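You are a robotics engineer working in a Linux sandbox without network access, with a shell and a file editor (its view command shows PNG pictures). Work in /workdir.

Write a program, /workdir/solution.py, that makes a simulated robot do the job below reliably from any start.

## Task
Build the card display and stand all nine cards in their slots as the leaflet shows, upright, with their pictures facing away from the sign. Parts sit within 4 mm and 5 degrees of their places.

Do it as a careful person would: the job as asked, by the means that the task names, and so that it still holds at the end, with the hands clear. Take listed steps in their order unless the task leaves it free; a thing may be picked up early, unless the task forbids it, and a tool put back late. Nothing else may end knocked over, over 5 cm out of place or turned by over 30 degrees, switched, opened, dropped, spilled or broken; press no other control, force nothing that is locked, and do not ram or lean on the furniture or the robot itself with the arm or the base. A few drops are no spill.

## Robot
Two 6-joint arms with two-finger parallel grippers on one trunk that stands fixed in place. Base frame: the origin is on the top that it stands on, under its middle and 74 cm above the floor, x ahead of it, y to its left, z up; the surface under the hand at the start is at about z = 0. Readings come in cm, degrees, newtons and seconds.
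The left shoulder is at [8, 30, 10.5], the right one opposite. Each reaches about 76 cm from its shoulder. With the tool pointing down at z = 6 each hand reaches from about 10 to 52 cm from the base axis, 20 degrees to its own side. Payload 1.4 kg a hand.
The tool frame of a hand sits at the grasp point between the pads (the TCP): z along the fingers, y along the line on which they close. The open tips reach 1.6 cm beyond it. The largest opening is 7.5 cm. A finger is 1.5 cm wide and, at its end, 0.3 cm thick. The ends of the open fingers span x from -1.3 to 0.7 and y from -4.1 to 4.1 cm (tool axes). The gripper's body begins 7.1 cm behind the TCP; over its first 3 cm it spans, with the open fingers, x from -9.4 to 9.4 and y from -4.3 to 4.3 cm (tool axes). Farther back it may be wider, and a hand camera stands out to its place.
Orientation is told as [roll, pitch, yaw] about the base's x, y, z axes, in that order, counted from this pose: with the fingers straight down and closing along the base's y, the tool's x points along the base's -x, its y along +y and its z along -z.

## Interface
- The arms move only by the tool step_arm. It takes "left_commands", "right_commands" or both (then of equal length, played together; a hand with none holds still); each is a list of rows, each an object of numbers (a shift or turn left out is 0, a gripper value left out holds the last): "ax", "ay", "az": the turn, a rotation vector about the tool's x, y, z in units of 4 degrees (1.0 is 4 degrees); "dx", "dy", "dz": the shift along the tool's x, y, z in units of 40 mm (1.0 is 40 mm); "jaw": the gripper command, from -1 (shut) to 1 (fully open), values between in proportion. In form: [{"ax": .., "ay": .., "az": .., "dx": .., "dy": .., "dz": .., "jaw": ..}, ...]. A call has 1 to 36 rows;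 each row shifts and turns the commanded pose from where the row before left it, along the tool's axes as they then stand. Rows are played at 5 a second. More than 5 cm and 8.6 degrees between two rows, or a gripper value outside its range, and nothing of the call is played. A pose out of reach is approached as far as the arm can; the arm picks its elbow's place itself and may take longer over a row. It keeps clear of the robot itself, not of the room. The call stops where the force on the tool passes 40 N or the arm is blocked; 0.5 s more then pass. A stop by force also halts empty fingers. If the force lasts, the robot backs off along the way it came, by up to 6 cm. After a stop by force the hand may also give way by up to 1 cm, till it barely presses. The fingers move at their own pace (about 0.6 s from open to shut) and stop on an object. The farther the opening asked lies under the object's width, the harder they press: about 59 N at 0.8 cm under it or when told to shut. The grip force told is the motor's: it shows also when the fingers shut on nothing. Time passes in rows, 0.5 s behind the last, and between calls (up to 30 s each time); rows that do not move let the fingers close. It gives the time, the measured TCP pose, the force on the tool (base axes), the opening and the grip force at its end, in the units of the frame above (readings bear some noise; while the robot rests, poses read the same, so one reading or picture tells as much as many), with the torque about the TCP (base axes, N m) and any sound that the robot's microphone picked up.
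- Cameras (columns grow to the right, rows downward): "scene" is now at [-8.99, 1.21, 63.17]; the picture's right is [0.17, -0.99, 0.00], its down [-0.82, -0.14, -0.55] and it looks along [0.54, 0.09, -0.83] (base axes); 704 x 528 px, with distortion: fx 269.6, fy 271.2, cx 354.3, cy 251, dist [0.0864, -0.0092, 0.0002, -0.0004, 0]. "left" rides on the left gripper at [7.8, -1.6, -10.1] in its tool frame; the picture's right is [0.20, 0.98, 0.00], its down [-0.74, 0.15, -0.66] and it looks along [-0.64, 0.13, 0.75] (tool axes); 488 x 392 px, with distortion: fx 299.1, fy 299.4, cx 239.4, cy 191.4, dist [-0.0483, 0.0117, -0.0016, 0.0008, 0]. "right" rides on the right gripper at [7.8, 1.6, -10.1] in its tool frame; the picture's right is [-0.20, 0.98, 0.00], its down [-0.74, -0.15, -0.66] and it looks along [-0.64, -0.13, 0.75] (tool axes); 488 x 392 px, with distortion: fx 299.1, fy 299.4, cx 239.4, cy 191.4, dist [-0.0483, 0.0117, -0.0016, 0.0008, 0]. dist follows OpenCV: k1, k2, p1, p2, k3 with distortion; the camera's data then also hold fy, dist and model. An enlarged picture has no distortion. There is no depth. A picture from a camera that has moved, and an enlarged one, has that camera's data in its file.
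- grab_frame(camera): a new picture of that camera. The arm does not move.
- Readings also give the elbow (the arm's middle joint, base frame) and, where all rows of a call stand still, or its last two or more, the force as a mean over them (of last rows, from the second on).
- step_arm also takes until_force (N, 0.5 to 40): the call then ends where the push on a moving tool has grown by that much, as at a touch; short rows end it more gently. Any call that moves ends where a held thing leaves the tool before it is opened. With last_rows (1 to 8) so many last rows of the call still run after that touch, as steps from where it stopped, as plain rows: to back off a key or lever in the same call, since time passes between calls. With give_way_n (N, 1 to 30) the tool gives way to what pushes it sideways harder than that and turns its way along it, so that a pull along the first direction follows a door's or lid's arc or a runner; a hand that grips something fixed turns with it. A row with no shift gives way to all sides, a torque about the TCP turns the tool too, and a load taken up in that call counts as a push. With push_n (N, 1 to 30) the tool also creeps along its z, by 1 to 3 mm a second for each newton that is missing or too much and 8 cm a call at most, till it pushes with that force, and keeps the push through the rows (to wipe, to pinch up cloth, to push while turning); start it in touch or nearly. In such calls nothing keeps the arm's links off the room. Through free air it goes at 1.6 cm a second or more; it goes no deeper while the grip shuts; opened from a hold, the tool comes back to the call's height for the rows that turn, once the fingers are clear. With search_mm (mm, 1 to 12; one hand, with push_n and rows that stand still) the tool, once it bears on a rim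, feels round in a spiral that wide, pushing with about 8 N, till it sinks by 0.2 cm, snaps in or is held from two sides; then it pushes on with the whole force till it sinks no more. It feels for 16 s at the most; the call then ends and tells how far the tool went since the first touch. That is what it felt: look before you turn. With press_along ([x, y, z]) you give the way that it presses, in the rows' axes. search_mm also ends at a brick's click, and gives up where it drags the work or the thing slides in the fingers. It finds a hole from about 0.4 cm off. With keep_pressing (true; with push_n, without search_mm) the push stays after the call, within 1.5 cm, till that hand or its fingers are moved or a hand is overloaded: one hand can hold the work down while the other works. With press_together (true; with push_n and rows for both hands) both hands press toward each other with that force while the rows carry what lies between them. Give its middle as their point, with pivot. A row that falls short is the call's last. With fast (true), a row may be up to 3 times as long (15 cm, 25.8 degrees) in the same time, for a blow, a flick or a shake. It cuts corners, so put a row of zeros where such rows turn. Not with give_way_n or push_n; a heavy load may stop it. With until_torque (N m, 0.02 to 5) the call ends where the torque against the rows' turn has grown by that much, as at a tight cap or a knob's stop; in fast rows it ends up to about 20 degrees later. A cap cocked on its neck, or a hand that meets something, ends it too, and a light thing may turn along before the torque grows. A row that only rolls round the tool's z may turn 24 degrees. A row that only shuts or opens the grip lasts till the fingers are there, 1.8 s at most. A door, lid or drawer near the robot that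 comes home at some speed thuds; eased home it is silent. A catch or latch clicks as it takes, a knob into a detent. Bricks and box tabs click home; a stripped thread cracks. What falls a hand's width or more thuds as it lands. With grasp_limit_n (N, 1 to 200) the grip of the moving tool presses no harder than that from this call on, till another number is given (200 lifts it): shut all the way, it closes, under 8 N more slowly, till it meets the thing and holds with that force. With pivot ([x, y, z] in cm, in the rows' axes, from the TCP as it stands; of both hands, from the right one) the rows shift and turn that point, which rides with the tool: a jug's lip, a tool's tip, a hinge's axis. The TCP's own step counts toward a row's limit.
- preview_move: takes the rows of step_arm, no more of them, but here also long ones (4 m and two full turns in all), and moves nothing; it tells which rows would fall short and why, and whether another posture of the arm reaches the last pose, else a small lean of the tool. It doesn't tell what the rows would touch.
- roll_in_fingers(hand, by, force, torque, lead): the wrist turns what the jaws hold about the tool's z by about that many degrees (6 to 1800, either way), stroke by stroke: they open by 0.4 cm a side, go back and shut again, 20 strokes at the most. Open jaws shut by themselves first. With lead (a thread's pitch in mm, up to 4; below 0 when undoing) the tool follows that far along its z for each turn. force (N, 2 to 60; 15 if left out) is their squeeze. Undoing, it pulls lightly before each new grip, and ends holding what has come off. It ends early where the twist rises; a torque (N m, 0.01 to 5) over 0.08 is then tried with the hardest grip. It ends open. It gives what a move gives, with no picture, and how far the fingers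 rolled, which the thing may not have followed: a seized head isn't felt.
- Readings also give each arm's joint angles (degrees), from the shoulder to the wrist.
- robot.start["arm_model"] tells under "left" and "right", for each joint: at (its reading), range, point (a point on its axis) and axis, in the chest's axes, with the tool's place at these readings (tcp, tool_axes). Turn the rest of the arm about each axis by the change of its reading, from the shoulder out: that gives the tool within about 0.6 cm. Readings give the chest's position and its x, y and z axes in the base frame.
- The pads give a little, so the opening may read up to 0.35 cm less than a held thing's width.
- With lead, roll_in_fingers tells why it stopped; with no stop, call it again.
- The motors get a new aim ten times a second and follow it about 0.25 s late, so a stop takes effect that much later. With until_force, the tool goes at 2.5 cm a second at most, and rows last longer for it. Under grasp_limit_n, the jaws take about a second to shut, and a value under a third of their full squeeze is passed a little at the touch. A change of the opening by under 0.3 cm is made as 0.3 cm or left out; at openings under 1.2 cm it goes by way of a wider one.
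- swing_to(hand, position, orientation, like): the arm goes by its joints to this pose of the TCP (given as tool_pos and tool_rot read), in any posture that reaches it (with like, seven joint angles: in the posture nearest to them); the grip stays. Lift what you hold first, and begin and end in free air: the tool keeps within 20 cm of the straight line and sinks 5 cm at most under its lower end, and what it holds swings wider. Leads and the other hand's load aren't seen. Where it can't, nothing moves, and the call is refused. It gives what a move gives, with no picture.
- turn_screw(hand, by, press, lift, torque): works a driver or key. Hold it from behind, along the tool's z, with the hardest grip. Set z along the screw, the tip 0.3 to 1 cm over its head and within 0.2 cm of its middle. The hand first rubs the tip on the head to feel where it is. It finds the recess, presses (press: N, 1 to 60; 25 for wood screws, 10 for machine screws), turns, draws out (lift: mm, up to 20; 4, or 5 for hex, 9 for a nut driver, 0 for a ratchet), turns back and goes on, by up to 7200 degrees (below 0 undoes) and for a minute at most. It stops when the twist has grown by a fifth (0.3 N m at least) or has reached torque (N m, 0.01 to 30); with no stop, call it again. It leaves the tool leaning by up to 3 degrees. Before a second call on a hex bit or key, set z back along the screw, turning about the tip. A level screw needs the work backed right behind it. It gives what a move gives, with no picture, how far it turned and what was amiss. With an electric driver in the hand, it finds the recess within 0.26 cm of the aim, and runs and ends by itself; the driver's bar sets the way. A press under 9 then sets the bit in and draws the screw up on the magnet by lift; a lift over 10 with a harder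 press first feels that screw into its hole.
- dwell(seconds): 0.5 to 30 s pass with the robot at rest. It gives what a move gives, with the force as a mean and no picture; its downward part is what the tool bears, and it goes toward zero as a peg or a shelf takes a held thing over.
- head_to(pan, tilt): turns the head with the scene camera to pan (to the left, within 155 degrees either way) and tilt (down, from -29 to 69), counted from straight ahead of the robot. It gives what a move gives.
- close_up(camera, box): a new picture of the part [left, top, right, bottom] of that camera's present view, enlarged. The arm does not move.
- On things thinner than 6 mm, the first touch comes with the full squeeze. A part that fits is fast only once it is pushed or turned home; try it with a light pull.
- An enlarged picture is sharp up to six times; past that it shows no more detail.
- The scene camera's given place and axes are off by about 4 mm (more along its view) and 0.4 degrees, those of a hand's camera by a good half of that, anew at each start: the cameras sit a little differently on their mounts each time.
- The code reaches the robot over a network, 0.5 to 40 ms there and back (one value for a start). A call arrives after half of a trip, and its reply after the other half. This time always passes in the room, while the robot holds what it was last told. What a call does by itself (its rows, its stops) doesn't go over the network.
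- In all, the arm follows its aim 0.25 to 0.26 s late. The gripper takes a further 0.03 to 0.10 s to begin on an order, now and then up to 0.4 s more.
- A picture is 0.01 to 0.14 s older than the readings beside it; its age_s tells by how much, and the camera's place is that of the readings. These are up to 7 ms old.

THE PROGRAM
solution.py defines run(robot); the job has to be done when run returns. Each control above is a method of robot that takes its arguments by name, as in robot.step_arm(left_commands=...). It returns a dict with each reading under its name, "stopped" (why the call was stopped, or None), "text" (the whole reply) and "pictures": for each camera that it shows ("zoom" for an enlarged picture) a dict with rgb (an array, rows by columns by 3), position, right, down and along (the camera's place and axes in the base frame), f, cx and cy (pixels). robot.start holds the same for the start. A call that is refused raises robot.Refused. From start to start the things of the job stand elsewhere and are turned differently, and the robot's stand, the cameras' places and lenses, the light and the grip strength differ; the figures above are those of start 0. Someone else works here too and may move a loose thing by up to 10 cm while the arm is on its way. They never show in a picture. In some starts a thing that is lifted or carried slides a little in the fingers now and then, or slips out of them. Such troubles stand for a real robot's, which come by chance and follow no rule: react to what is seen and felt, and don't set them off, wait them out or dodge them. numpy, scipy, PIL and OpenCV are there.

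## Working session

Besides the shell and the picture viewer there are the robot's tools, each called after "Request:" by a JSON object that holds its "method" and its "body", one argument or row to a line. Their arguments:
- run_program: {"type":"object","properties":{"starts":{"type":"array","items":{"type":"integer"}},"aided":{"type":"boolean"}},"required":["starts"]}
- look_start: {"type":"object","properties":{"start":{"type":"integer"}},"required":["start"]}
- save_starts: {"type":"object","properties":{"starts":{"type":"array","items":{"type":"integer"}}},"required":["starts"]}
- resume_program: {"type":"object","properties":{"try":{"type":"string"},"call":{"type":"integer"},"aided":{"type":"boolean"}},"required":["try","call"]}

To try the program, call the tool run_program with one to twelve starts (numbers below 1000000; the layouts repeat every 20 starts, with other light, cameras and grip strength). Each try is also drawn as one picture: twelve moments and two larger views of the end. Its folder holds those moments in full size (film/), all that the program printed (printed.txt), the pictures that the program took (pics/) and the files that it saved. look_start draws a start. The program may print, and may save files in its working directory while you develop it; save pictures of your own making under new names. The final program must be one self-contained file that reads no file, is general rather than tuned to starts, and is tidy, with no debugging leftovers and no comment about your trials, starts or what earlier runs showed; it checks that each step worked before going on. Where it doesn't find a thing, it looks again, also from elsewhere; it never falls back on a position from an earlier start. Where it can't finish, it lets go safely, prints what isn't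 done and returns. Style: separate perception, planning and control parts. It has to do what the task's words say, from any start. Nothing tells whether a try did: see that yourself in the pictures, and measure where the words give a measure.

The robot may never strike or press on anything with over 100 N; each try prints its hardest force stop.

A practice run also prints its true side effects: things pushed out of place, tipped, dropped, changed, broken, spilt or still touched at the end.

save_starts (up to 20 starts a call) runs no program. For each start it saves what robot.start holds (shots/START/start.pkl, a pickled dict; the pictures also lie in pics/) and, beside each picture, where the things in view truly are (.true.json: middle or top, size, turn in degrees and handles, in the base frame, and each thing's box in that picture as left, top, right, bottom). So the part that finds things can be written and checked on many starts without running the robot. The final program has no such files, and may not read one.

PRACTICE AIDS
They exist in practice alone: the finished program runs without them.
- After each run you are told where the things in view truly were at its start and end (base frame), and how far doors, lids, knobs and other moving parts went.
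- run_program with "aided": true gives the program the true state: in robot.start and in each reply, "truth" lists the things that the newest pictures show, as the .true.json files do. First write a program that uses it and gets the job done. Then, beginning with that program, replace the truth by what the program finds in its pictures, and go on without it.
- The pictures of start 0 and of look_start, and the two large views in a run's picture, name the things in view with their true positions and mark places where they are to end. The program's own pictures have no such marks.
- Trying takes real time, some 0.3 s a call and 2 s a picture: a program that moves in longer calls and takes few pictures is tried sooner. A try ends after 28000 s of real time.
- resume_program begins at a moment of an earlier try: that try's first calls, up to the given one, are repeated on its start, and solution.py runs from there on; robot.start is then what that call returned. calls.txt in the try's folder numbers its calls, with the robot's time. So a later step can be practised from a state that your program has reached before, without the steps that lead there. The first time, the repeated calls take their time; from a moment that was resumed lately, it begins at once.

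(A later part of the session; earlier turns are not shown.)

```bash
cd /workdir; cat src/40_perception.py
```

```text
# ======================================================================================
# Perception
# ======================================================================================

def spread(tilt, yaw, across, up):
    """Standard deviations of a pose: degrees about x and y, and z; cm along x and y, and z."""
    return np.array([tilt * DEG, tilt * DEG, yaw * DEG, across, across, up])


class Frame:
    """A pose relative to a parent, with six unknowns in the filter."""

    def __init__(self, world, name, parent, local, shape=None):
        self.name, self.parent, self.local, self.shape = name, parent, local, shape
        self.known = True
        self.depth = 0.0        # how deep a part stands in what holds it
        self.unknowns = slice(6 * len(world.frames), 6 * len(world.frames) + 6)
        world.frames.append(self)

    def pose(self):
        return self.parent.pose() @ self.local if self.parent else self.local

    def twists(self):
        """The world twist that each unknown gives to this frame."""
        return adjoint(self.pose())

    def nudge(self, change):
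        self.local = self.local @ pose(change[3:], change[:3])

    def lineage(self):
        return [self] + (self.parent.lineage() if self.parent else [])


class Joints(Frame):
    """Six errors of an arm's joint readings. Several of these add up in one arm."""

    def __init__(self, world, name, parent, arm):
        super().__init__(world, name, parent, np.zeros(6))
        self.arm = arm

    def pose(self):
        return self.arm.true_tool(self.arm.joints)

    def twists(self):
        _, points, axes = self.arm.chain.links(self.arm.joints + self.arm.offsets())
        return adjoint(self.arm.mount.pose()) @ np.vstack([axes.T, np.cross(points, axes).T]) * DEG

    def nudge(self, change):
        self.local = self.local + change


class ArmModel:
    """Where an arm truly is, given its readings."""

    def __init__(self, world, start, hand):
        self.world, self.hand, self.chain = world, hand, Chain(start, hand)
        read = read_pose(start[hand + "_tool_pos"], start[hand + "_tool_rot"])
        self.joints, self.opening = self.chain.solve(read), OPEN
        self.given_camera = inverse(read) @ camera_pose(start["pictures"][hand])
        self.lens, self.balance = Lens(start["pictures"][hand]), np.ones(3)
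        self.links = link_balls(np.sign(self.given_camera[1, 3]))
        self.mount = world.add(hand + " mount", None, np.eye(4), spread(0.5, 0.01, 1.8, 0.8))
        self.zeros = Joints(world, hand + " zeros", self.mount, self)
        self.tool = Joints(world, hand + " play", self.zeros, self)
        world.doubt(self.zeros, np.array([1, 1, 1.2, 3.5, 3, 3]))
        world.doubt(self.tool, JOINT_PLAY)
        self.camera = world.add(hand + " camera", self.tool, self.given_camera, spread(0.2, 0.2, 0.17, 0.3))

    def offsets(self):
        return self.zeros.local + self.tool.local

    def true_tool(self, joints):
        return self.mount.local @ self.chain.tool(joints + self.offsets())

    def solve(self, tool):
        """The readings that bring the tool truly to this pose."""
        return self.chain.solve(inverse(self.mount.local) @ tool) - self.offsets()

    def held(self):
        return next((frame for frame in self.world.frames if frame.shape and frame.parent is self.tool), None)

    def load(self):
        """Points on what the arm carries, in its tool's frame."""
        part = self.held()
        return transform(part.local, part.shape.skin) if part else None

    def moved_to(self, joints):
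        """The part of the error that changes with posture is forgotten as the arm moves on."""
        way = np.abs(joints - self.joints).max()
        self.joints = joints
        if way > 0.15:
            keep = 0.97 * np.exp(-way / 30)
            self.tool.local = self.tool.local * keep
            self.world.fade(self.tool, keep, JOINT_PLAY)

    def balls(self, joints, opening):
        """Balls (x, y, z, radius) in the world that cover the arm; the fingers' come last."""
        frames = self.chain.links(joints + self.offsets())[0]
        parts = self.links + [finger_balls(opening)]
        centres = np.concatenate([transform(self.mount.local @ frame, part[:, :3])
                                  for frame, part in zip(frames + frames[-1:], parts)], -2)
        return centres, np.concatenate(parts)[:, 3]

    def finger_planes(self):
        """The fingers and the plate behind them as convex solids in the tool frame."""
        solids = []
        for side in (-1, 1):
            corners = [(x, side * (self.opening / 2 + out), z) for z, *edges in FINGER_OUTLINE[::5]
                       for x in edges for out in (0, finger_thickness(z))]
            solids.append(np.unique(ConvexHull(corners).equations.round(6), axis=0))
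        plate = [(x, y, z) for x in (-9.6, 1.5) for y in (-7, 7) for z in (-10, -6.4)]
        return solids + [np.unique(ConvexHull(plate).equations.round(6), axis=0)]


JOINT_PLAY = np.array([0.06, 0.08, 0.1, 0.12, 0.12, 0.15])
MOST_FRAMES = 32


class World:
    """All frames, and one covariance over their unknowns."""

    def __init__(self, start):
        self.frames = []
        self.covariance = np.zeros((6 * MOST_FRAMES, 6 * MOST_FRAMES))
        self.arms = {hand: ArmModel(self, start, hand) for hand in ("left", "right")}

    def add(self, name, parent, local, deviations, shape=None):
        frame = Frame(self, name, parent, local, shape)
        self.doubt(frame, deviations)
        return frame

    def things(self):
        return [frame for frame in self.frames if frame.shape and all(member.known for member in frame.lineage())]

    def family(self, root):
        return [frame for frame in self.frames if frame.shape and frame.known | (frame is root) and root in frame.lineage()]

    def doubt(self, frame, deviations):
        """Forget what was learnt about a frame."""
        self.fade(frame, 0.0, deviations)

    def fade(self, frame, keep, deviations):
        self.covariance[frame.unknowns] *= keep
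        self.covariance[:, frame.unknowns] *= keep
        self.loosen(frame, deviations * np.sqrt(1 - keep * keep))

    def loosen(self, frame, deviations, about=np.eye(4)):
        """Allow for a motion that was not seen, along and about the axes of a pose within the frame."""
        modes = adjoint(about) * deviations
        self.covariance[frame.unknowns, frame.unknowns] += modes @ modes.T

    def attach(self, frame, parent, local, deviations):
        frame.parent, frame.local = parent, local
        self.doubt(frame, deviations)

    def twists(self, frame):
        result = np.zeros((6, len(self.covariance)))
        for member in frame.lineage():
            result[:, member.unknowns] = member.twists()
        return result

    def errors(self, frame, reference, where, tolerances):
        """Rows that turn the unknowns into a frame's error relative to another, at a pose and in tolerances."""
        return adjoint(inverse(where)) @ (self.twists(frame) - self.twists(reference)) / tolerances[:, None]

    def doubt_of(self, errors):
        """The standard deviation of these errors in the worst direction."""
        return np.sqrt(np.linalg.eigvalsh(errors @ self.covariance @ errors.T)[-1])

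    def snapshot(self):
        return [frame.local for frame in self.frames], self.covariance.copy()

    def restore(self, snapshot, change=None):
        for frame, local in zip(self.frames, snapshot[0]):
            frame.local = local
            if change is not None:
                frame.nudge(change[frame.unknowns])
        self.covariance = snapshot[1].copy()

    def boxes(self, things):
        """The things' boxes, as world poses and half sizes."""
        return (np.concatenate([thing.pose() @ thing.shape.boxes for thing in things] + [np.zeros((0, 4, 4))]),
                np.concatenate([thing.shape.halves for thing in things] + [np.zeros((0, 3))]))


def camera_pose(picture):
    result = from_axes(*(np.array(picture[key], float) for key in ("right", "down", "along", "position")))
    return pose(result[:3, 3], turn_of(result))


class Lens:
    def __init__(self, picture):
        self.focal = np.array([picture["f"], picture.get("fy", picture["f"])])
        self.centre = np.array([picture["cx"], picture["cy"]])
        self.distortion = np.array(picture.get("dist", np.zeros(5)))
        self.size = np.array(picture["rgb"].shape[1::-1])

    def project(self, points):
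        """Pixels of points in the camera's frame; far outside for those behind it."""
        depth = points[..., 2:]
        flat = np.where(depth > 1, points[..., :2] / np.maximum(depth, 1), 9.0)
        k1, k2, p1, p2, _ = self.distortion
        x, y = flat[..., 0], flat[..., 1]
        r2 = np.minimum(x * x + y * y, 2.0)
        gain = 1 + r2 * (k1 + r2 * k2)
        bent = np.stack([x * gain + 2 * p1 * x * y + p2 * (r2 + 2 * x * x),
                         y * gain + 2 * p2 * x * y + p1 * (r2 + 2 * y * y)], -1)
        return self.centre + self.focal * bent

    def inside(self, pixels, border=3):
        return np.all((pixels > border) & (pixels < self.size - 1 - border), -1)


def chroma(rgb):
    """Colour apart from brightness."""
    rgb = np.asarray(rgb, np.float32) + 8
    total = rgb.sum(-1)
    return np.stack([(rgb[..., 0] - rgb[..., 1]) / total, (rgb[..., 1] - rgb[..., 2]) / total], -1)


def likeness(rgb, paints):
    """From 0 to 1: how much these colours look like the paints with these numbers."""
    wanted = np.array(list(COLOURS.values()), np.float32)[paints]
    reference = chroma(wanted)
    tolerance = 0.035 + 0.22 * np.linalg.norm(reference, axis=-1)
    off = np.linalg.norm(chroma(rgb) - reference, axis=-1) / tolerance
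    brighter = np.log((rgb.sum(-1) + 24) / (wanted.sum(-1) + 24))
    return np.exp(-0.5 * (off ** 2 + (np.maximum(np.abs(brighter + 0.1) - 0.5, 0) / 0.25) ** 2))


SHARPEST, MOST_ZOOM = 0.033, 6.0       # the shapes are not exact enough for fewer cm to a pixel


class Sight(Lens):
    """What a hand camera would show of these points, enlarged as far as they allow."""

    def __init__(self, arm, points=None):
        lens, self.camera, self.box = arm.lens, arm.camera, None
        self.focal, self.centre, self.distortion, self.size = lens.focal, lens.centre, lens.distortion, lens.size
        if points is None:
            return
        seen = transform(inverse(arm.camera.pose()), points)
        pixels = np.clip(lens.project(seen), 0, lens.size - 1)
        zoom = min((lens.size / (np.ptp(pixels, axis=0) * 1.15 + 16)).min(), MOST_ZOOM,
                   seen[:, 2].mean() / lens.focal[0] / SHARPEST)
        if zoom > 1.2:
            half = lens.size / zoom / 2
            middle = np.clip((pixels.min(0) + pixels.max(0)) / 2, half, lens.size - half)
            self.box = [int(edge) for edge in np.r_[middle - half, middle + half]]
            self.focal, self.centre = lens.focal * zoom, (lens.centre - self.box[:2]) * zoom


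class View(Lens):
    """One picture of a hand camera."""

    def __init__(self, world, arm, picture):
        super().__init__(picture)
        self.camera = arm.camera
        self.rgb = cv2.GaussianBlur(picture["rgb"].astype(np.float32), (0, 0), 0.7) * np.float32(arm.balance)
        pixels = np.stack(np.meshgrid(*(np.arange(4, size + 8, 8) for size in self.size), indexing="ij"), -1)
        rays = np.c_[(pixels.reshape(-1, 2) - self.centre) / self.focal, np.ones(pixels.size // 2)]
        self.rays, self.cells = rays, pixels.shape[:2]
        self.blocked = hidden_by_arms(world, self.camera, transform(self.camera.pose(), 40 * rays)).reshape(self.cells)

    def covered_by(self, world, things):
        camera, (poses, halves) = self.camera.pose(), world.boxes(things)
        far = transform(camera, 200 * self.rays)
        return hidden_by_boxes(camera[:3, 3], far, poses, halves + 0.3).any(1).reshape(self.cells)

    def shows(self, pixels, covered=False):
        cells = (np.clip(pixels, 0, self.size - 1) / 8).astype(int)
        return self.inside(pixels) & ~(self.blocked | covered)[cells[..., 0], cells[..., 1]]

    def colours(self, pixels):
        if not pixels.size:
            return np.zeros(pixels.shape[:-1] + (3,), np.float32)
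        pixels = np.clip(pixels, -9, 2000).astype(np.float32)
        return cv2.remap(self.rgb, pixels[..., 0], pixels[..., 1], cv2.INTER_LINEAR, borderMode=cv2.BORDER_REPLICATE)


def hidden_by_boxes(eye, points, poses, halves):
    """For each point and box: does the box lie between the eye and the point?"""
    to_box = inverse(poses)
    origin, way = transform(to_box, eye[None]), (points - eye) @ np.swapaxes(to_box[:, :3, :3], 1, 2)
    way = np.where(np.abs(way) < 1e-9, 1e-9, way)
    a, b = (-halves[:, None] - origin) / way, (halves[:, None] - origin) / way
    near, far = np.minimum(a, b).max(-1), np.maximum(a, b).min(-1)
    return ((near < far) & (near < 1) & (far > 0)).T


def hidden_by_planes(eye, points, planes, margin):
    height, rate = planes[:, :3] @ eye + planes[:, 3] - margin, (points - eye) @ planes[:, :3].T
    crossing = -height / np.where(np.abs(rate) < 1e-9, 1e-9, rate)
    near, far = np.where(rate < 0, crossing, 0).max(1), np.where(rate >= 0, crossing, 1).min(1)
    return near < np.minimum(far, 1)


def hidden_by_balls(eye, points, centres, radii):
    way = points - eye
    length = np.linalg.norm(way, axis=1, keepdims=True)
    along = np.clip(way / length @ (centres - eye).T, 0, length)
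    across = np.sum((centres - eye) ** 2, 1) - 2 * along * (way / length @ (centres - eye).T) + along ** 2
    return (across < radii ** 2).any(1)


def hidden_by_arms(world, camera, points):
    eye, hidden = camera.pose()[:3, 3], np.zeros(len(points), bool)
    for arm in world.arms.values():
        to_tool = inverse(arm.tool.pose())
        for planes in arm.finger_planes()[:3 if camera is arm.camera else 2]:
            hidden |= hidden_by_planes(transform(to_tool, eye[None])[0], transform(to_tool, points), planes, 0.2)
        centres, radii = arm.balls(arm.joints, arm.opening)
        count = 6 + 8 + 4 if camera is arm.camera else sum(map(len, arm.links))
        hidden |= hidden_by_balls(eye, points, centres[:count], radii[:count] + 0.2)
    return hidden


def outline_edges(shape, eye):
    """The edges of a shape, and the outlines of its round pieces as seen from the eye."""
    edges = [shape.edges]
    for x, y, bottom, top, radius, top_radius in shape.tubes:
        towards = (eye - (x, y, 0)) * (1, 1, 0)
        share = min(radius / np.linalg.norm(towards), 0.9)
        for side in (-1, 1):
            out = share * unit(towards) + side * np.sqrt(1 - share ** 2) * np.cross(Z, unit(towards))
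            a, b = (x, y, bottom) + radius * out, (x, y, top) + top_radius * out
            edges.append(np.r_[a, b, unit(out + 0.05 * unit(towards)), unit(out - 0.05 * unit(towards)),
                               PAINTS.index(shape.paint), -1, 1][None])
    return np.vstack(edges)


class Samples:
    """Points on the edges that a view should show, each with a direction across its edge.

    That direction points into the part along an outline, and to the brighter face along a
    crease or the rim of a hole (signed). Pixels, rates and weights are filled in by place().
    """

    def __init__(self, world, view, things, spacing):
        self.view, self.things = view, things
        camera = view.camera.pose()
        rows = [self.on_thing(thing, camera, spacing) for thing in things]
        self.owner = np.repeat(np.arange(len(things)), [len(row) for row in rows])
        self.rows = np.vstack(rows)
        self.place(world)
        keep = view.inside(self.pixels) & ~hidden_by_arms(world, view.camera, self.points)
        blockers = world.things()
        poses, halves = world.boxes(blockers)
        box_owner = np.repeat(np.arange(len(blockers)), [len(b.shape.boxes) for b in blockers])
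        owner = np.array([blockers.index(thing) for thing in things])[self.owner[keep]]
        own = owner[:, None] == box_owner
        nearer = self.points[keep] + 0.3 * unit(camera[:3, 3] - self.points[keep])
        keep[keep] = ~((hidden_by_boxes(camera[:3, 3], self.lifted[keep], poses, halves) & own)
                       | (hidden_by_boxes(camera[:3, 3], nearer, poses, halves + 0.06) & ~own)).any(1)
        self.rows, self.owner = self.rows[keep], self.owner[keep]
        self.paint, self.signed, self.weight = self.rows[:, 12].astype(int), self.rows[:, 13] > 0, self.rows[:, 14]
        self.place(world)

    def on_thing(self, thing, camera, spacing):
        to_camera = inverse(camera) @ thing.pose()
        eye = inverse(to_camera)[:3, 3]
        edges = outline_edges(thing.shape, eye)
        edges = edges[edges[:, 14] > 0]
        depth = np.maximum(transform(to_camera, (edges[:, :3] + edges[:, 3:6]) / 2)[:, 2], 6)
        sight = unit(eye - (edges[:, :3] + edges[:, 3:6]) / 2)
        pixels = np.linalg.norm(np.cross(edges[:, 3:6] - edges[:, :3], sight), axis=1) * self.view.focal[0] / depth
        counts = np.where(pixels > 3, np.ceil(pixels / np.maximum(spacing, np.sqrt(pixels) / 2)), 0).astype(int)
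        share = np.concatenate([(np.arange(count) + 0.5) / count for count in counts] + [[]])
        edges = np.repeat(edges, counts, 0)
        a, b, face, other, paint, hole, weight = np.split(edges, [3, 6, 9, 12, 13, 14], 1)
        points = a + share[:, None] * (b - a)
        sight = unit(eye - points)
        facing, other_facing = (np.sum(sight * f, 1, keepdims=True) for f in (face, other))
        crease = (np.minimum(facing, other_facing) > 0.05) & (hole == 0)
        up = thing.pose()[2, :3]
        brighter = (face - other) @ up[:, None]
        signed = (crease & (np.abs(brighter) > 0.6)) | (hole == 1)
        shaded = np.where((brighter > 0) | (hole > 0), other, face)
        inward = np.where(crease | (hole > 0), -shaded, -unit(face + other))
        weight = weight * np.where(crease & ~signed, 0.3, 1.0)
        seen = np.where(hole > 0, facing > 0.15, np.maximum(facing, other_facing) > 0)[:, 0]
        lift = np.where(hole > 0, 0.02 * face, np.where(hole < 0, 0.14, 0.02) * (face + other))
        return np.c_[points, unit(b - a), inward, lift, paint, signed, weight][seen]

    def place(self, world):
        """Where the samples fall in the picture, and how the unknowns shift them across their edges."""
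        poses = np.array([thing.pose() for thing in self.things])[self.owner]
        self.points, along, inward, lift = (np.einsum("nij,nj->ni", poses[:, :3, :3], self.rows[:, k:k + 3])
                                            for k in (0, 3, 6, 9))
        self.points += poses[:, :3, 3]
        self.lifted = self.points + lift
        to_camera = inverse(self.view.camera.pose())
        self.pixels = self.view.project(transform(to_camera, self.points))
        slopes = np.stack([self.view.project(transform(to_camera, self.points + 0.01 * axis)) - self.pixels
                           for axis in (X, Y, Z)], -1) / 0.01
        self.along = unit(np.einsum("nij,nj->ni", slopes, along))
        across = self.along[:, ::-1] * (1, -1)
        self.across = across * np.where(np.einsum("ni,nij,nj->n", across, slopes, inward) < 0, -1, 1)[:, None]
        gradient = np.einsum("ni,nij->nj", self.across, slopes)
        self.per_twist = np.c_[np.cross(self.points, gradient), gradient]

    def rates(self, world):
        camera = world.twists(self.view.camera)
        result = np.zeros((len(self.rows), camera.shape[1]))
        for number, thing in enumerate(self.things):
            result[self.owner == number] = self.per_twist[self.owner == number] @ (world.twists(thing) - camera)
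        return result

    def profiles(self, reach, step):
        """Offsets across the edges, the contrast there, and how much it looks like the edge sought."""
        extra = round(2 / step)
        offsets = np.arange(-round(reach / step) - extra, round(reach / step) + extra + 1) * step
        track = self.pixels[:, None] + offsets[:, None] * self.across[:, None]
        colours = sum(self.view.colours(track + k * self.along[:, None]) for k in (-1.2, 0, 1.2)) / 3
        half = extra // 2
        inner, outer = colours[:, extra + half:-extra + half], colours[:, extra - half:-extra - half]
        change = inner - outer
        contrast = np.where(self.signed[:, None], change.mean(-1), np.sqrt((change ** 2).mean(-1)))
        level = np.sqrt((inner + outer).mean(-1) / 2 + 20)
        match = likeness(colours[:, 2 * extra:], self.paint[:, None])
        strength = np.tanh(np.maximum(contrast, 0) / (1.3 * level)) * (0.3 + 0.7 * match)
        return offsets[extra:-extra], contrast, strength * self.view.inside(track[:, extra:-extra], 1)

    def candidates(self, reach):
        """For each sample the edges nearby, to a fraction of a pixel, and their strengths."""
        offsets, contrast, strength = self.profiles(reach, 0.5)
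        before, here, after = contrast[:, :-2], contrast[:, 1:-1], contrast[:, 2:]
        peak = (here > before) & (here >= after)
        fraction = 0.5 * (before - after) / np.minimum(before - 2 * here + after, -1e-6)
        return offsets[1:-1] + 0.5 * np.where(peak, fraction, 0), np.where(peak, strength[:, 1:-1], 0)


def search_modes(samples, rates, state, reach, random):
    """Try many states, in ever closer rounds, for the one that lays the samples on edges."""
    offsets, _, strength = samples.profiles(reach, 1.0)
    chosen = random.permutation(len(rates))[:260]
    rates, strength, weight = rates[chosen], strength[chosen], samples.weight[chosen]
    rows, best = np.arange(len(chosen)), np.zeros((1, rates.shape[1]))
    for width, blur in ((0.45, 0.16), (0.25, 0.1), (0.12, 0.06), (0.06, 0.03), (0.03, 0.0), (0.015, 0.0)):
        blur = max(1.0, blur * reach)
        cone = -0.5 * np.abs(np.arange(-int(2 * blur), int(2 * blur) + 1)) / blur
        field = np.maximum(ndimage.grey_dilation(strength, structure=0.7 * cone[None]), 0) - 0.5 * strength.mean()
        scatter = np.linalg.inv(np.eye(rates.shape[1]) / 2 + rates.T @ rates / len(rates) / (width * reach) ** 2)
        tries = np.repeat(best, 2400 // len(best), 0)
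        steps = random.standard_normal(tries.shape) * random.uniform(0.15, 0.8, (len(tries), 1))
        tries = np.vstack([best, tries + steps @ np.linalg.cholesky(scatter).T])
        columns = np.clip(np.rint(tries @ rates.T - offsets[0]), 0, len(offsets) - 1).astype(int)
        score = field[rows, columns] @ weight / weight.sum() - 0.004 * np.sum((tries + state) ** 2, 1)
        best = tries[np.argsort(-score)[:12]]
    return best[0]


def refine_modes(samples, rates, state, tolerances):
    """Robust least squares on the nearest edges. Gives the step and the information gained."""
    offsets, strength = samples.candidates(2 + 2 * tolerances[0])
    rows, step = np.arange(len(rates)), np.zeros(rates.shape[1])
    trust = samples.weight * min(1.0, 70 / samples.weight.sum()) / 0.35 ** 2
    for tolerance in np.repeat(tolerances, 2):
        misses = offsets - (rates @ step)[:, None]
        merit = strength / (1 + (misses / tolerance) ** 2) ** 2
        nearest = merit.argmax(1)
        weight = trust * merit[rows, nearest]
        information = rates.T @ (rates * weight[:, None])
        step += np.linalg.solve(information + np.eye(len(step)),
                                rates.T @ (weight * misses[rows, nearest]) - state - step)
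    return step, information


class Fit:
    """How well each thing's edges were found in a view."""

    def __init__(self, samples, surprise):
        offsets, strength = samples.candidates(2.0)
        found = np.minimum((strength * (np.abs(offsets) < 1.0)).max(1, initial=0) / 0.5, 1)
        sure = samples.weight * (samples.weight > 0.4)
        self.amount = {thing: sure[samples.owner == k].sum() for k, thing in enumerate(samples.things)}
        self.share = {thing: (sure * found)[samples.owner == k].sum() / max(self.amount[thing], 1e-6)
                      for k, thing in enumerate(samples.things)}
        self.total, self.overall, self.surprise = sure.sum(), (sure * found).sum() / max(sure.sum(), 1e-6), surprise
        self.good = self.total >= 12 and self.overall > 0.55 and surprise < 6


def fit_view(world, view, things, seed=0):
    """Correct the world by the edges of these things in a view; leave it alone if they aren't found."""
    random, before = np.random.default_rng(seed), world.snapshot()
    samples = Samples(world, view, things, 5.0)
    if len(samples.rows) < 12:
        return Fit(samples, 0.0)
    values, vectors = np.linalg.eigh(world.covariance)
    root = vectors * np.sqrt(np.maximum(values, 0))
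    _, sizes, modes = np.linalg.svd(samples.rates(world) @ root / np.sqrt(len(samples.rows)), full_matrices=False)
    modes = root @ modes[:max(1, np.sum(sizes > 0.01))].T
    state, reach = np.zeros(modes.shape[1]), min(3.5 * np.linalg.norm(sizes), 45.0)
    while reach > 2.5:
        state += search_modes(samples, samples.rates(world) @ modes, state, reach + 2, random)
        world.restore(before, modes @ state)
        samples, reach = Samples(world, view, things, 5.0), reach / 3 if reach > 14 else 0
        if len(samples.rows) < 12:
            world.restore(before)
            return Fit(samples, 0.0)
    for tolerances in ((2.5, 1.6), (1.2, 0.8)):
        step, information = refine_modes(samples, samples.rates(world) @ modes, state, tolerances)
        state += step
        world.restore(before, modes @ state)
        samples.place(world)
    fit = Fit(samples, np.sqrt(max(state @ state - len(state), 0)))
    if fit.good:
        world.covariance -= modes @ (np.eye(len(state)) - np.linalg.inv(np.eye(len(state)) + information)) @ modes.T
    else:
        world.restore(before)
    return fit



SEARCH_X, SEARCH_Y = np.arange(-10.0, 105.0), np.arange(-80.0, 60.0)


def colour_search(world, view, root, things, count):
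    """Where on the table the colours in a view suggest these things, kept as they are about their root."""
    to_camera, to_root = inverse(view.camera.pose()), inverse(root.pose())
    spots = np.vstack([np.c_[transform(to_root @ thing.pose(), thing.shape.spots[:, :3]), thing.shape.spots[:, 3:]]
                       for thing in things])
    spots[:, 2] = np.round(spots[:, 2])
    cells = np.stack(np.meshgrid(SEARCH_X, SEARCH_Y, indexing="ij"), -1).reshape(-1, 2)
    others = [thing for thing in world.things() if thing not in things]
    covered = {paint: view.covered_by(world, [thing for thing in others
                                              if likeness(np.array(COLOURS[thing.shape.paint]), int(paint)) > 0.03])
               for paint in np.unique(spots[:, 3])}
    maps = {}
    for height, paint in np.unique(spots[:, 2:4], axis=0):
        pixels = view.project(transform(to_camera, np.c_[cells, np.full(len(cells), height)]))
        shown = view.shows(pixels, covered[paint])
        match = np.zeros(len(cells), np.float32)
        match[shown] = likeness(view.colours(pixels[None, shown])[0], int(paint)) - 0.3
        match = cv2.dilate(match.reshape(len(SEARCH_X), -1), np.ones((2, 2))) if height > 5 else match
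        maps[height, paint] = np.pad(match.reshape(len(SEARCH_X), -1), 40)
    yaws = np.arange(0, 360, 5) * DEG
    scores = np.zeros((len(yaws), len(SEARCH_X), len(SEARCH_Y)), np.float32)
    for score, yaw in zip(scores, yaws):
        steps = np.rint(transform(pose(turn=yaw * Z), spots[:, :3])[:, :2]).astype(int) + 40
        for (i, j), (height, paint, weight) in zip(steps, spots[:, 2:]):
            score += weight * maps[height, paint][i:i + len(SEARCH_X), j:j + len(SEARCH_Y)]
    scores = ndimage.gaussian_filter(scores, 0.6, mode="wrap") / (0.7 * np.maximum(spots[:, 4], 0).sum())
    peaks = np.argwhere((scores == ndimage.maximum_filter(scores, (7, 5, 5), mode="wrap")) & (scores > 0.12))
    peaks = peaks[np.argsort(-scores[tuple(peaks.T)])[:count]]
    return [(pose((SEARCH_X[i], SEARCH_Y[j], root.pose()[2, 3]), yaws[k] * Z), scores[k, i, j]) for k, i, j in peaks]


def locate(world, view, root, count=4):
    """Look for a thing that may be anywhere on the table. Gives the best fit, and the colours' best guess."""
    things = world.family(root)
    guesses = colour_search(world, view, root, things, count)
    before, parent, known = world.snapshot(), root.parent, root.known
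    root.known = True
    best, best_state, best_merit = None, None, 0.0
    for guess, score in guesses:
        if score < 0.6 * guesses[0][1]:
            break
        world.attach(root, None, guess, spread(0.03 + root.shape.margin, 3.5, 1.2, 0.03))
        fit = fit_view(world, view, things)
        merit = fit.total * (fit.overall - 0.45)
        if fit.good and fit.total > 60 and fit.overall > 0.6 and merit > best_merit:
            best, best_state, best_merit = fit, world.snapshot(), merit
        world.restore(before)
    root.parent, root.known = (None, True) if best else (parent, known)
    world.restore(best_state or before)
    return best, guesses[0][0] if guesses else None
```

```bash
cd /workdir; cat src/50_planning.py
```

```text
# ======================================================================================
# Planning
# ======================================================================================

LEVERS = np.array([1.0, 1.0, 0.8, 0.5, 0.4, 0.3])     # about how many cm a degree of each joint sweeps
TRUNK = balls((0, 0, 0), (-4, 0, 60), 16, 5.5)
TRAVEL_GAP, LEAST_GAP, LEAST_SLACK = 1.3, 0.15, 1.5


class Room:
    """All that one arm has to keep clear of."""

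    def __init__(self, world, arm, ignore=(), other_arm=True):
        self.arm = arm
        things = [thing for thing in world.things() if thing not in ignore and arm.tool not in thing.lineage()]
        self.poses, self.halves = world.boxes(things)
        self.halves += np.repeat([t.shape.margin for t in things], [len(t.shape.boxes) for t in things])[:, None]
        feet = [balls(each.chain.foot * (1, 1, 0.3), each.chain.foot, 2, 6.0) for each in world.arms.values()]
        self.rounds = np.vstack([TRUNK] + feet)
        for each in world.arms.values():
            if each is not arm and other_arm:
                self.add_arm(each, each.joints, each.opening)

    def add_arm(self, arm, joints, opening):
        centres, radii = arm.balls(joints, opening)
        count = sum(map(len, arm.links))
        keep = (np.arange(len(radii)) < count) | (np.arange(len(radii)) % 2 == 0)
        rows = np.concatenate([centres, np.broadcast_to(radii[:, None] + 1.2, centres.shape[:-1] + (1,))], -1)
        self.rounds = np.vstack([self.rounds, rows[..., keep, :].reshape(-1, 4)])

    def add_shape(self, shape, where):
        self.poses = np.concatenate([self.poses, where @ shape.boxes])
        self.halves = np.concatenate([self.halves, shape.halves])

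    def distances(self, centres, radii, rounds=True):
        """How far each ball is from the nearest thing, or from the table top."""
        points = centres.reshape(-1, 3).astype(np.float32)
        result = points[:, 2].copy()
        to_box = inverse(self.poses).astype(np.float32)
        turns, shifts = to_box[:, :3, :3].transpose(2, 1, 0).reshape(3, -1), to_box[:, :3, 3].T.ravel()
        halves, middles = self.halves.T.ravel().astype(np.float32), self.rounds[:, :3].T.astype(np.float32)
        for first in range(0, len(points), 2000):
            some, nearest = points[first:first + 2000], result[first:first + 2000]
            beyond = np.maximum(np.abs(some @ turns + shifts) - halves, 0).reshape(len(some), 3, -1)
            np.minimum(nearest, np.sqrt(np.einsum("nik,nik->nk", beyond, beyond).min(1, initial=1e6)), out=nearest)
            if rounds:
                squares = (some * some).sum(1)[:, None] - 2 * some @ middles + (middles * middles).sum(0)
                np.minimum(nearest, (np.sqrt(np.abs(squares)) - self.rounds[:, 3].astype(np.float32)).min(1), out=nearest)
        return result.reshape(centres.shape[:-1]) - radii

    def gaps(self, joints, opening, load=None):
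        """The arm's least distance from everything in each posture, with the part that it carries."""
        if not len(joints):
            return np.zeros(0)
        centres, radii = self.arm.balls(joints, opening)
        upper = len(self.arm.links[0])
        hand = sum(map(len, self.arm.links[:3]))
        radii = radii + np.where(np.arange(len(radii)) < hand, 0.6, 0.0)
        if load is not None:
            centres = np.concatenate([centres, transform(self.arm.true_tool(joints), load)], -2)
            radii = np.r_[radii, np.full(len(load), 0.15)]
        folded = np.linalg.norm(centres[:, hand:, None] - centres[:, None, :upper], axis=-1).min(-1)
        return np.minimum.reduce([self.distances(centres[:, upper:], radii[upper:]).min(-1),
                                  self.distances(centres[:, :upper], radii[:upper], rounds=False).min(-1),
                                  (folded - radii[hand:] - radii[0]).min(-1)])


def close_to_home(arm, postures):
    """Walls are not modelled, so the hand goes no farther out than the work itself makes it."""
    tools = arm.true_tool(postures)
    return np.linalg.norm(tools[..., :2, 3] - arm.chain.foot[:2], axis=-1) < 56


def joint_line(a, b, step):
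    return line(a, b, 2 + int(np.linalg.norm((b - a) * LEVERS) / step))


class Router:
    """Finds a way through the room from one posture to another."""

    def __init__(self, room, opening, load=None):
        self.room, self.opening, self.load = room, opening, load
        self.random = np.random.default_rng(0)

    def free(self, a, b):
        """The gap that is asked for narrows towards the way's ends, where things are close."""
        postures = joint_line(a, b, 1.2)
        from_ends = np.linalg.norm((postures[:, None] - self.ends) * LEVERS, axis=-1)
        wanted = np.minimum(TRAVEL_GAP, (self.end_gaps - 0.1 + 0.12 * from_ends).min(1))
        return all(np.all(self.room.gaps(postures[some], self.opening, self.load) > wanted[some])
                   for some in (slice(2, None, 5), np.arange(len(postures)) % 5 != 2) if len(postures[some]))

    def route(self, start, goal, tries=500):
        self.ends = np.array([start, goal])
        self.end_gaps = self.room.gaps(self.ends, self.opening, self.load)
        if self.free(start, goal):
            return [start, goal]
        trees = [[(start, None)], [(goal, None)]]
        chain = self.room.arm.chain
        for attempt in range(tries):
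            grown, other = trees[attempt % 2], trees[1 - attempt % 2]
            middle = start + (goal - start) * self.random.choice([0, 1, self.random.uniform()])
            scatter = self.random.uniform(3, 15 + attempt / 8) * self.random.standard_normal(6) / np.sqrt(LEVERS)
            aim = np.clip(middle + scatter - np.abs(scatter[1]) * np.eye(6)[1], chain.low + 3, chain.high - 3)
            if chain.slack(aim) > 0 and close_to_home(self.room.arm, aim) and self.grow(grown, aim) and self.grow(other, aim):
                halves = [self.branch(tree) for tree in trees]
                return self.shortened(halves[0][::-1] + halves[1][1:])
        return None

    def grow(self, tree, aim):
        distances = [np.linalg.norm((posture - aim) * LEVERS) for posture, _ in tree]
        for nearest in np.argsort(distances)[:2]:
            if self.free(tree[nearest][0], aim):
                tree.append((aim, nearest))
                return True
        return False

    @staticmethod
    def branch(tree):
        postures, index = [], len(tree) - 1
        while index is not None:
            posture, index = tree[index]
            postures.append(posture)
        return postures

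    def shortened(self, way):
        for _ in range(3):
            index = 1
            while index < len(way) - 1:
                before, corner, after = way[index - 1:index + 2]
                if self.free(before, after):
                    del way[index]
                    continue
                pulled = corner + self.random.uniform(0.2, 0.6, 6) * ((before + after) / 2 - corner)
                if self.free(before, pulled) and self.free(pulled, after):
                    way[index] = pulled
                index += 1
        return way


FINGER_ROOM = 2.0          # how much wider than a part the fingers open
PAD_POINTS = np.array([(x, 0, z) for x in (-0.5, 0.4) for z in (1.3, 0.7, 0.0, -0.7)])
MOUTH_GAP = 0.45           # how far over its mouth a part is aimed before it goes in
TILTS = np.array([0, -7, 7, -14, 14]) * DEG       # a part that lies loose rolls into line with the pads


def finger_opening(width):
    return min(width + FINGER_ROOM, OPEN)


def box_distances(points, poses, halves):
    """How far each point is from the nearest of these boxes."""
    local = np.einsum("kij,...j->...ki", inverse(poses)[:, :3, :3], points) + inverse(poses)[:, :3, 3]
    return np.linalg.norm(np.maximum(np.abs(local) - halves, 0), axis=-1).min(-1)


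class Grips:
    """Ways for one arm to hold a part: tool poses in the part's frame, widths, and how good each is."""

    def __init__(self, poses, widths, merits):
        self.poses, self.widths, self.merits = poses, widths, merits

    @classmethod
    def of(cls, arm, shape, poses, widths):
        """Those whose pads lie well on the part while the gripper's body keeps off it."""
        body = arm.links[-1]
        gaps = (box_distances(transform(poses, body[:, :3]), shape.boxes, shape.halves) - body[:, 3]).min(1)
        overlap = (box_distances(transform(poses, PAD_POINTS), shape.boxes, shape.halves) < 0.02).mean(1)
        twist = shape.weight * np.linalg.norm(np.cross(poses[:, :3, 3] - shape.middle, poses[:, :3, 1]), axis=1) / 100
        return cls(poses, widths, -0.6 * (1 - overlap) - (twist / 0.14) ** 2)[(gaps > 0.7) & (overlap > 0.3)]

    def __len__(self):
        return len(self.poses)

    def __getitem__(self, index):
        return Grips(self.poses[index], self.widths[index], self.merits[index])


class Station:
    """Each grip's worth where a part is taken or left, with the tool's pose and its way off with open fingers."""

    def __init__(self, room, shape, where, depth, grips):
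        arm, count = room.arm, len(grips)
        tilts = TILTS if depth == 0 else TILTS[:1]
        rolled = pose(shape.middle, np.outer(tilts, shape.long_axis)) @ pose(-shape.middle)
        turns = (rolled[:, None] @ shape.turns).reshape(-1, 4, 4)
        tools = (where @ turns[:, None] @ grips.poses).reshape(-1, 4, 4)
        widths, rise = np.tile(grips.widths, len(turns)), (depth + MOUTH_GAP) * Z
        slack = np.minimum(*(arm.chain.slack(arm.solve(each)) for each in (tools, shifted(tools, rise))))
        ranks = np.argsort(np.argsort(-np.minimum(slack, 30).reshape(-1, count), 0), 0).ravel()
        gaps, exits = np.full(len(tools), -9.0), np.zeros((len(tools), 3))
        for width in np.unique(widths):
            chosen = np.flatnonzero((slack > LEAST_SLACK) & (ranks < 12) & (widths == width))
            gaps[chosen], exits[chosen] = self.clearances(room, tools[chosen], width, rise)
        merits = np.where(gaps > LEAST_GAP, -0.25 / np.maximum(gaps, 0.1) - 3.0 / np.clip(slack, 1, 15), -np.inf)
        merits -= np.repeat((tilts / TILTS.max()) ** 2, len(shape.turns) * count)
        best = merits.reshape(-1, count).argmax(0) * count + np.arange(count)
        self.merits, self.tools, self.exits = merits[best], tools[best], exits[best]

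    @staticmethod
    def clearances(room, tools, width, rise):
        arm, opening = room.arm, finger_opening(width)
        gaps, exits = room.gaps(arm.solve(tools), opening), np.zeros((len(tools), 3))
        for share in (0.5, 1.0):
            free = gaps > LEAST_GAP
            gaps[free] = np.minimum(gaps[free], room.gaps(arm.solve(shifted(tools[free], share * rise)), width))
        back, best = -tools[:, :3, 2], np.full(len(tools), -9.0)
        for way in (back, unit(back + Z), unit(back * (1, 1, 0.1)), unit(back * (1, 1, 0) + 3 * Z)):
            postures = [arm.solve(shifted(tools, length * way)) for length in (2, 4)]
            open_to_try = np.flatnonzero((gaps > LEAST_GAP) & (best < 0.8) & (arm.chain.slack(postures[1]) > LEAST_SLACK))
            rating = np.minimum(*(room.gaps(each[open_to_try], opening) for each in postures))
            better = rating > best[open_to_try] + 0.1
            exits[open_to_try[better]], best[open_to_try[better]] = way[open_to_try[better]], rating[better]
        return np.minimum(gaps, best + 0.1), exits


def straight_way(room, tool, direction, least, most, opening, load=None):
    """Postures along a straight line: this far at least, and on while there is room."""
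    lengths = np.linspace(0, most, 2 + int(most / 0.5))
    postures = room.arm.solve(shifted(tool, np.outer(lengths, direction)))
    slack = room.arm.chain.slack(postures)
    gaps = room.gaps(np.nan_to_num(postures), opening, load)
    fine = (slack > 0.5) & ((lengths <= least + 0.01) | (gaps > np.minimum(np.maximum.accumulate(gaps), 1.0) - 0.05))
    return postures[:max(1, int(np.cumprod(fine).sum()))]


class GripperSpace:
    """How far each point near a gripper is from it, so that two grips on one part are quickly compared."""
    LOW, HIGH, CELL = np.array([-18.0, -10, -30]), np.array([16.0, 10, 8]), 0.5

    def __init__(self, arm, opening):
        wrist = balls((-4.4, 0, -20), (-4.4, 0, -24), 2, 6.0)
        self.balls = np.vstack([arm.links[-1], finger_balls(opening), wrist])
        axes = [np.arange(low, high, self.CELL, dtype=np.float32) for low, high in zip(self.LOW, self.HIGH)]
        self.field = np.full([len(axis) for axis in axes], 9, np.float32)
        for *centre, radius in self.balls.astype(np.float32):
            x, y, z = np.ix_(*((axis - at) ** 2 for axis, at in zip(axes, centre)))
            np.minimum(self.field, np.sqrt(x + y + z) - radius, out=self.field)

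    def gaps(self, poses, other, other_poses):
        """The gap between the grippers for each pair of tool poses."""
        result = np.zeros((len(poses), len(other_poses)))
        points = transform(other_poses, other.balls[:, :3]).astype(np.float32)
        for row, to_tool in zip(result, inverse(poses).astype(np.float32)):
            cells = np.rint((points @ to_tool[:3, :3].T + (to_tool[:3, 3] - self.LOW)) / self.CELL).astype(int)
            cells = np.clip(cells, 0, np.array(self.field.shape) - 1)
            row[:] = (self.field[cells[..., 0], cells[..., 1], cells[..., 2]] - other.balls[:, 3]).min(1)
        return result


MEETING_LOW, MEETING_HIGH = np.array([18.0, -22, 16]), np.array([48.0, 22, 46])
HANDOVER_COST, MOST_GRIPS = 1.3, 130


class Leg:
    """One arm's share in moving a part: its grip, and the part's pose when it takes over from the other arm."""

    def __init__(self, arm, grip, width):
        self.arm, self.grip, self.width, self.meeting = arm, grip, width, None


class TransferPlanner:
    """Chooses the grips, and the handovers between them, that get a part from where it is to where it belongs."""

    def __init__(self, world, random):
        self.world, self.random = world, random
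        self.arms = list(world.arms.values())
        self.spaces, self.grips = {}, {}

    def space(self, arm, width):
        if (arm, width) not in self.spaces:
            self.spaces[arm, width] = GripperSpace(arm, finger_opening(width))
        return self.spaces[arm, width]

    def all_grips(self, arm, shape):
        if (arm, shape) not in self.grips:
            self.grips[arm, shape] = Grips.of(arm, shape, shape.grips, shape.widths)
        return self.grips[arm, shape]

    def rated(self, arm, part, where, depth, grips):
        room = Room(self.world, arm, [part], other_arm=False)
        merits = Station(room, part.shape, where, depth, grips).merits if len(grips) else 0.0
        return Grips(grips.poses, grips.widths, grips.merits + merits)

    def some(self, grips):
        """The better grips, with chance in the choice so that they differ."""
        order = np.argsort(-grips.merits - self.random.uniform(0, 1, len(grips)))[:MOST_GRIPS]
        return grips[order[np.isfinite(grips.merits[order])]]

    def plan(self, part, where, depth, held_width=None):
        """The legs of the best way found, with its merit."""
        shape, options, starts, ends = part.shape, [], {}, {}
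        for arm in self.arms:
            grips = self.all_grips(arm, shape)
            ends[arm] = self.rated(arm, part, where, depth, grips)
            if held_width is None:
                starts[arm] = self.rated(arm, part, part.pose(), part.depth, grips)
                direct = Grips(grips.poses, grips.widths, starts[arm].merits + ends[arm].merits - grips.merits)
            elif part.parent is arm.tool:
                starts[arm] = Grips(inverse(part.local)[None], np.array([held_width]), np.zeros(1))
                direct = self.rated(arm, part, where, depth, starts[arm])
            else:
                continue
            best = direct.merits.argmax()
            options.append((direct.merits[best], [Leg(arm, direct.poses[best], direct.widths[best])]))
        merit, legs = max(options, key=lambda option: option[0])
        stages = {arm: [self.some(grips)] for arm, grips in starts.items() if np.isfinite(grips.merits).any()}
        for count in (1, 2, 3):
            for first, before in stages.items():
                arms = [self.arms[(self.arms.index(first) + k) % 2] for k in range(count + 1)]
                if count > 1:
                    before.append(self.some(self.between(arms[-2], shape, before[-1], arms[-3])))
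                bound = before[0].merits.max() + ends[arms[-1]].merits.max(initial=-np.inf) - count * HANDOVER_COST
                if bound > merit:
                    found = self.chain(part, arms, before + [self.some(ends[arms[-1]])], merit)
                    merit, legs = found or (merit, legs)
        return merit, legs if np.isfinite(merit) else None

    def between(self, arm, shape, before, giver):
        """Grips that may serve on the way, rated by the room that they leave to the giver's."""
        grips = self.all_grips(arm, shape)
        grips = grips[self.random.permutation(len(grips))[:3 * MOST_GRIPS]]
        fits = self.pairings(giver, before[:20], arm, grips)
        return Grips(grips.poses, grips.widths, np.where(np.isfinite(fits).any(0), grips.merits, -np.inf))

    def pairings(self, giver, given, taker, taken):
        """The merit of each handover from one of these grips to one of those."""
        gaps = np.zeros((len(given), len(taken)))
        for width, other_width in itertools.product(np.unique(given.widths), np.unique(taken.widths)):
            rows, columns = np.flatnonzero(given.widths == width), np.flatnonzero(taken.widths == other_width)
            gaps[np.ix_(rows, columns)] = self.space(giver, width).gaps(
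                given.poses[rows], self.space(taker, other_width), taken.poses[columns])
        return np.where(gaps > 0.8, -0.5 / np.clip(gaps, 0.8, 3.0) - HANDOVER_COST, -np.inf)

    def chain(self, part, arms, stages, floor):
        """The best run of grips, one from each stage, for whose handovers the arms can meet."""
        if not all(map(len, stages)):
            return None
        tables = [self.pairings(arms[k], stages[k], arms[k + 1], stages[k + 1]) for k in range(len(arms) - 1)]
        for _ in range(12):
            totals, choices = stages[0].merits, []
            for table, stage in zip(tables, stages[1:]):
                choices.append((totals[:, None] + table).argmax(0))
                totals = (totals[:, None] + table).max(0) + stage.merits
            if totals.max() <= floor:
                return None
            picks = [totals.argmax()]
            for choice in choices[::-1]:
                picks.insert(0, choice[picks[0]])
            legs = [Leg(arm, stage.poses[k], stage.widths[k]) for arm, stage, k in zip(arms, stages, picks)]
            for k, (giver, taker) in enumerate(zip(legs, legs[1:])):
                taker.meeting = self.meeting(part, giver, taker)
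                if taker.meeting is None:
                    alike = [np.abs(stage.poses[:, :3, :3] - leg.grip[:3, :3]).max((1, 2)) < 0.3
                             for stage, leg in ((stages[k], giver), (stages[k + 1], taker))]
                    tables[k][np.ix_(*alike)] = -np.inf
                    break
            else:
                return totals.max(), legs
        return None

    def meeting(self, part, giver, taker, tries=25000):
        """A pose of the part in the air at which both arms reach their grips with room to spare."""
        poses = pose(self.random.uniform(MEETING_LOW, MEETING_HIGH, (tries, 3)),
                     Rotation.random(tries, self.random).as_rotvec()) @ pose(-part.shape.middle)
        merits = np.zeros(tries)
        for back, leg in itertools.product((0, 5), (giver, taker)):
            slack = leg.arm.chain.slack(leg.arm.solve(poses @ leg.grip @ pose(-back * Z)))
            poses, merits = poses[slack > 5], (merits - 1 / np.clip(slack, 1, 20))[slack > 5]
        merits -= 0.003 * poses[:, 2, 3]
        for where in poses[np.argsort(-merits)[:60]]:
            if all(self.has_room(part, where, *legs) for legs in ((giver, taker), (taker, giver))):
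                return where
        return None

    def has_room(self, part, where, leg, other_leg):
        arm, other = leg.arm, other_leg.arm
        room, opening = Room(self.world, arm, [part], other_arm=False), finger_opening(leg.width)
        postures = arm.solve(where @ leg.grip @ pose(np.outer((0, -5), Z)))
        if room.gaps(postures, opening, transform(inverse(leg.grip), part.shape.skin)).min() < 2.5:
            return False
        (centres, radii), (others, other_radii) = (arm.balls(postures, opening),
                                                   other.balls(other.solve(where @ other_leg.grip), opening))
        links = sum(map(len, arm.links[:3]))
        gaps = np.linalg.norm(centres[:, :links, None] - others, axis=-1) - radii[:links, None] - other_radii
        return gaps.min() > 2.5 and box_distances(transform(inverse(where), centres[0, :links]), part.shape.boxes,
                                                  part.shape.halves).min() > 6.5


def aim_for(place, base):
    """Where a part has to go: its place, moved along with the parts that it sits on."""
    nominal = base.pose() @ place.local
    wanted = transform(nominal, place.ends)
    actual = np.array([point if support is None else
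                       transform(support.part.pose() @ inverse(base.pose() @ support.local), point[None])[0]
                       for point, support in zip(wanted, place.supports)])
    turn = np.cross(unit(wanted[1] - wanted[0]), unit(actual[1] - actual[0]))
    return pose(actual.mean(0), turn) @ pose(-wanted.mean(0)) @ nominal


def viewpoints(room, target, distances, random, count, ceiling=0.0):
    """Free postures from which the arm's camera has the target in the open part of its picture."""
    arm, tries = room.arm, 30000
    rise, around = np.arcsin(random.uniform(0.2, 1, tries)), random.uniform(0, 2 * np.pi, tries)
    back = np.c_[np.cos(rise) * np.cos(around), np.cos(rise) * np.sin(around), np.sin(rise)]
    right = unit(np.cross(back, random.standard_normal((tries, 3))))
    cameras = from_axes(right, np.cross(right, back), -back, target + back * random.uniform(*distances, (tries, 1)))
    cameras = cameras @ pose(turn=np.c_[random.uniform(-24, -10, tries), random.uniform(-12, 12, tries),
                                        np.zeros(tries)] * DEG)
    postures = arm.solve(cameras @ inverse(arm.camera.local))
    postures = postures[arm.chain.slack(postures) > 6]
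    postures = postures[close_to_home(arm, postures)]
    centres, radii = arm.balls(postures, arm.opening)
    upper = len(arm.links[0])
    lowest = (centres[:, upper:, 2] - radii[upper:]).min(1)
    postures = postures[(lowest > ceiling) & ((postures[:, 1] < 15) | (ceiling == 0))][:4 * count]
    return postures[room.gaps(postures, arm.opening) > 2.0][:count]


def gain_of_view(world, arm, posture, things, matter, points=None):
    """How much surer a picture of these points from this posture would make us of what matters (rows of unknowns)."""
    now, arm.joints = arm.joints, posture
    samples = Samples(world, Sight(arm, points), things, 9.0)
    rates = samples.rates(world) if len(samples.rows) > 8 else np.zeros((0, len(world.covariance)))
    arm.joints = now
    if not len(rates):
        return 0.0
    weight = samples.weight * min(1.0, 40 / samples.weight.sum()) / 0.5 ** 2
    rates = np.linalg.qr(rates * np.sqrt(weight)[:, None], mode="r")
    covariance = world.covariance.copy()
    if posture is not now:
        covariance[arm.tool.unknowns], covariance[:, arm.tool.unknowns] = 0, 0
        covariance[arm.tool.unknowns, arm.tool.unknowns] = np.diag(JOINT_PLAY ** 2)
    cross = matter @ covariance @ rates.T
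    before = np.eye(len(matter)) + matter @ covariance @ matter.T
    after = before - cross @ np.linalg.solve(np.eye(len(rates)) + rates @ covariance @ rates.T, cross.T)
    return 0.5 * (np.linalg.slogdet(before)[1] - np.linalg.slogdet(after)[1])
```

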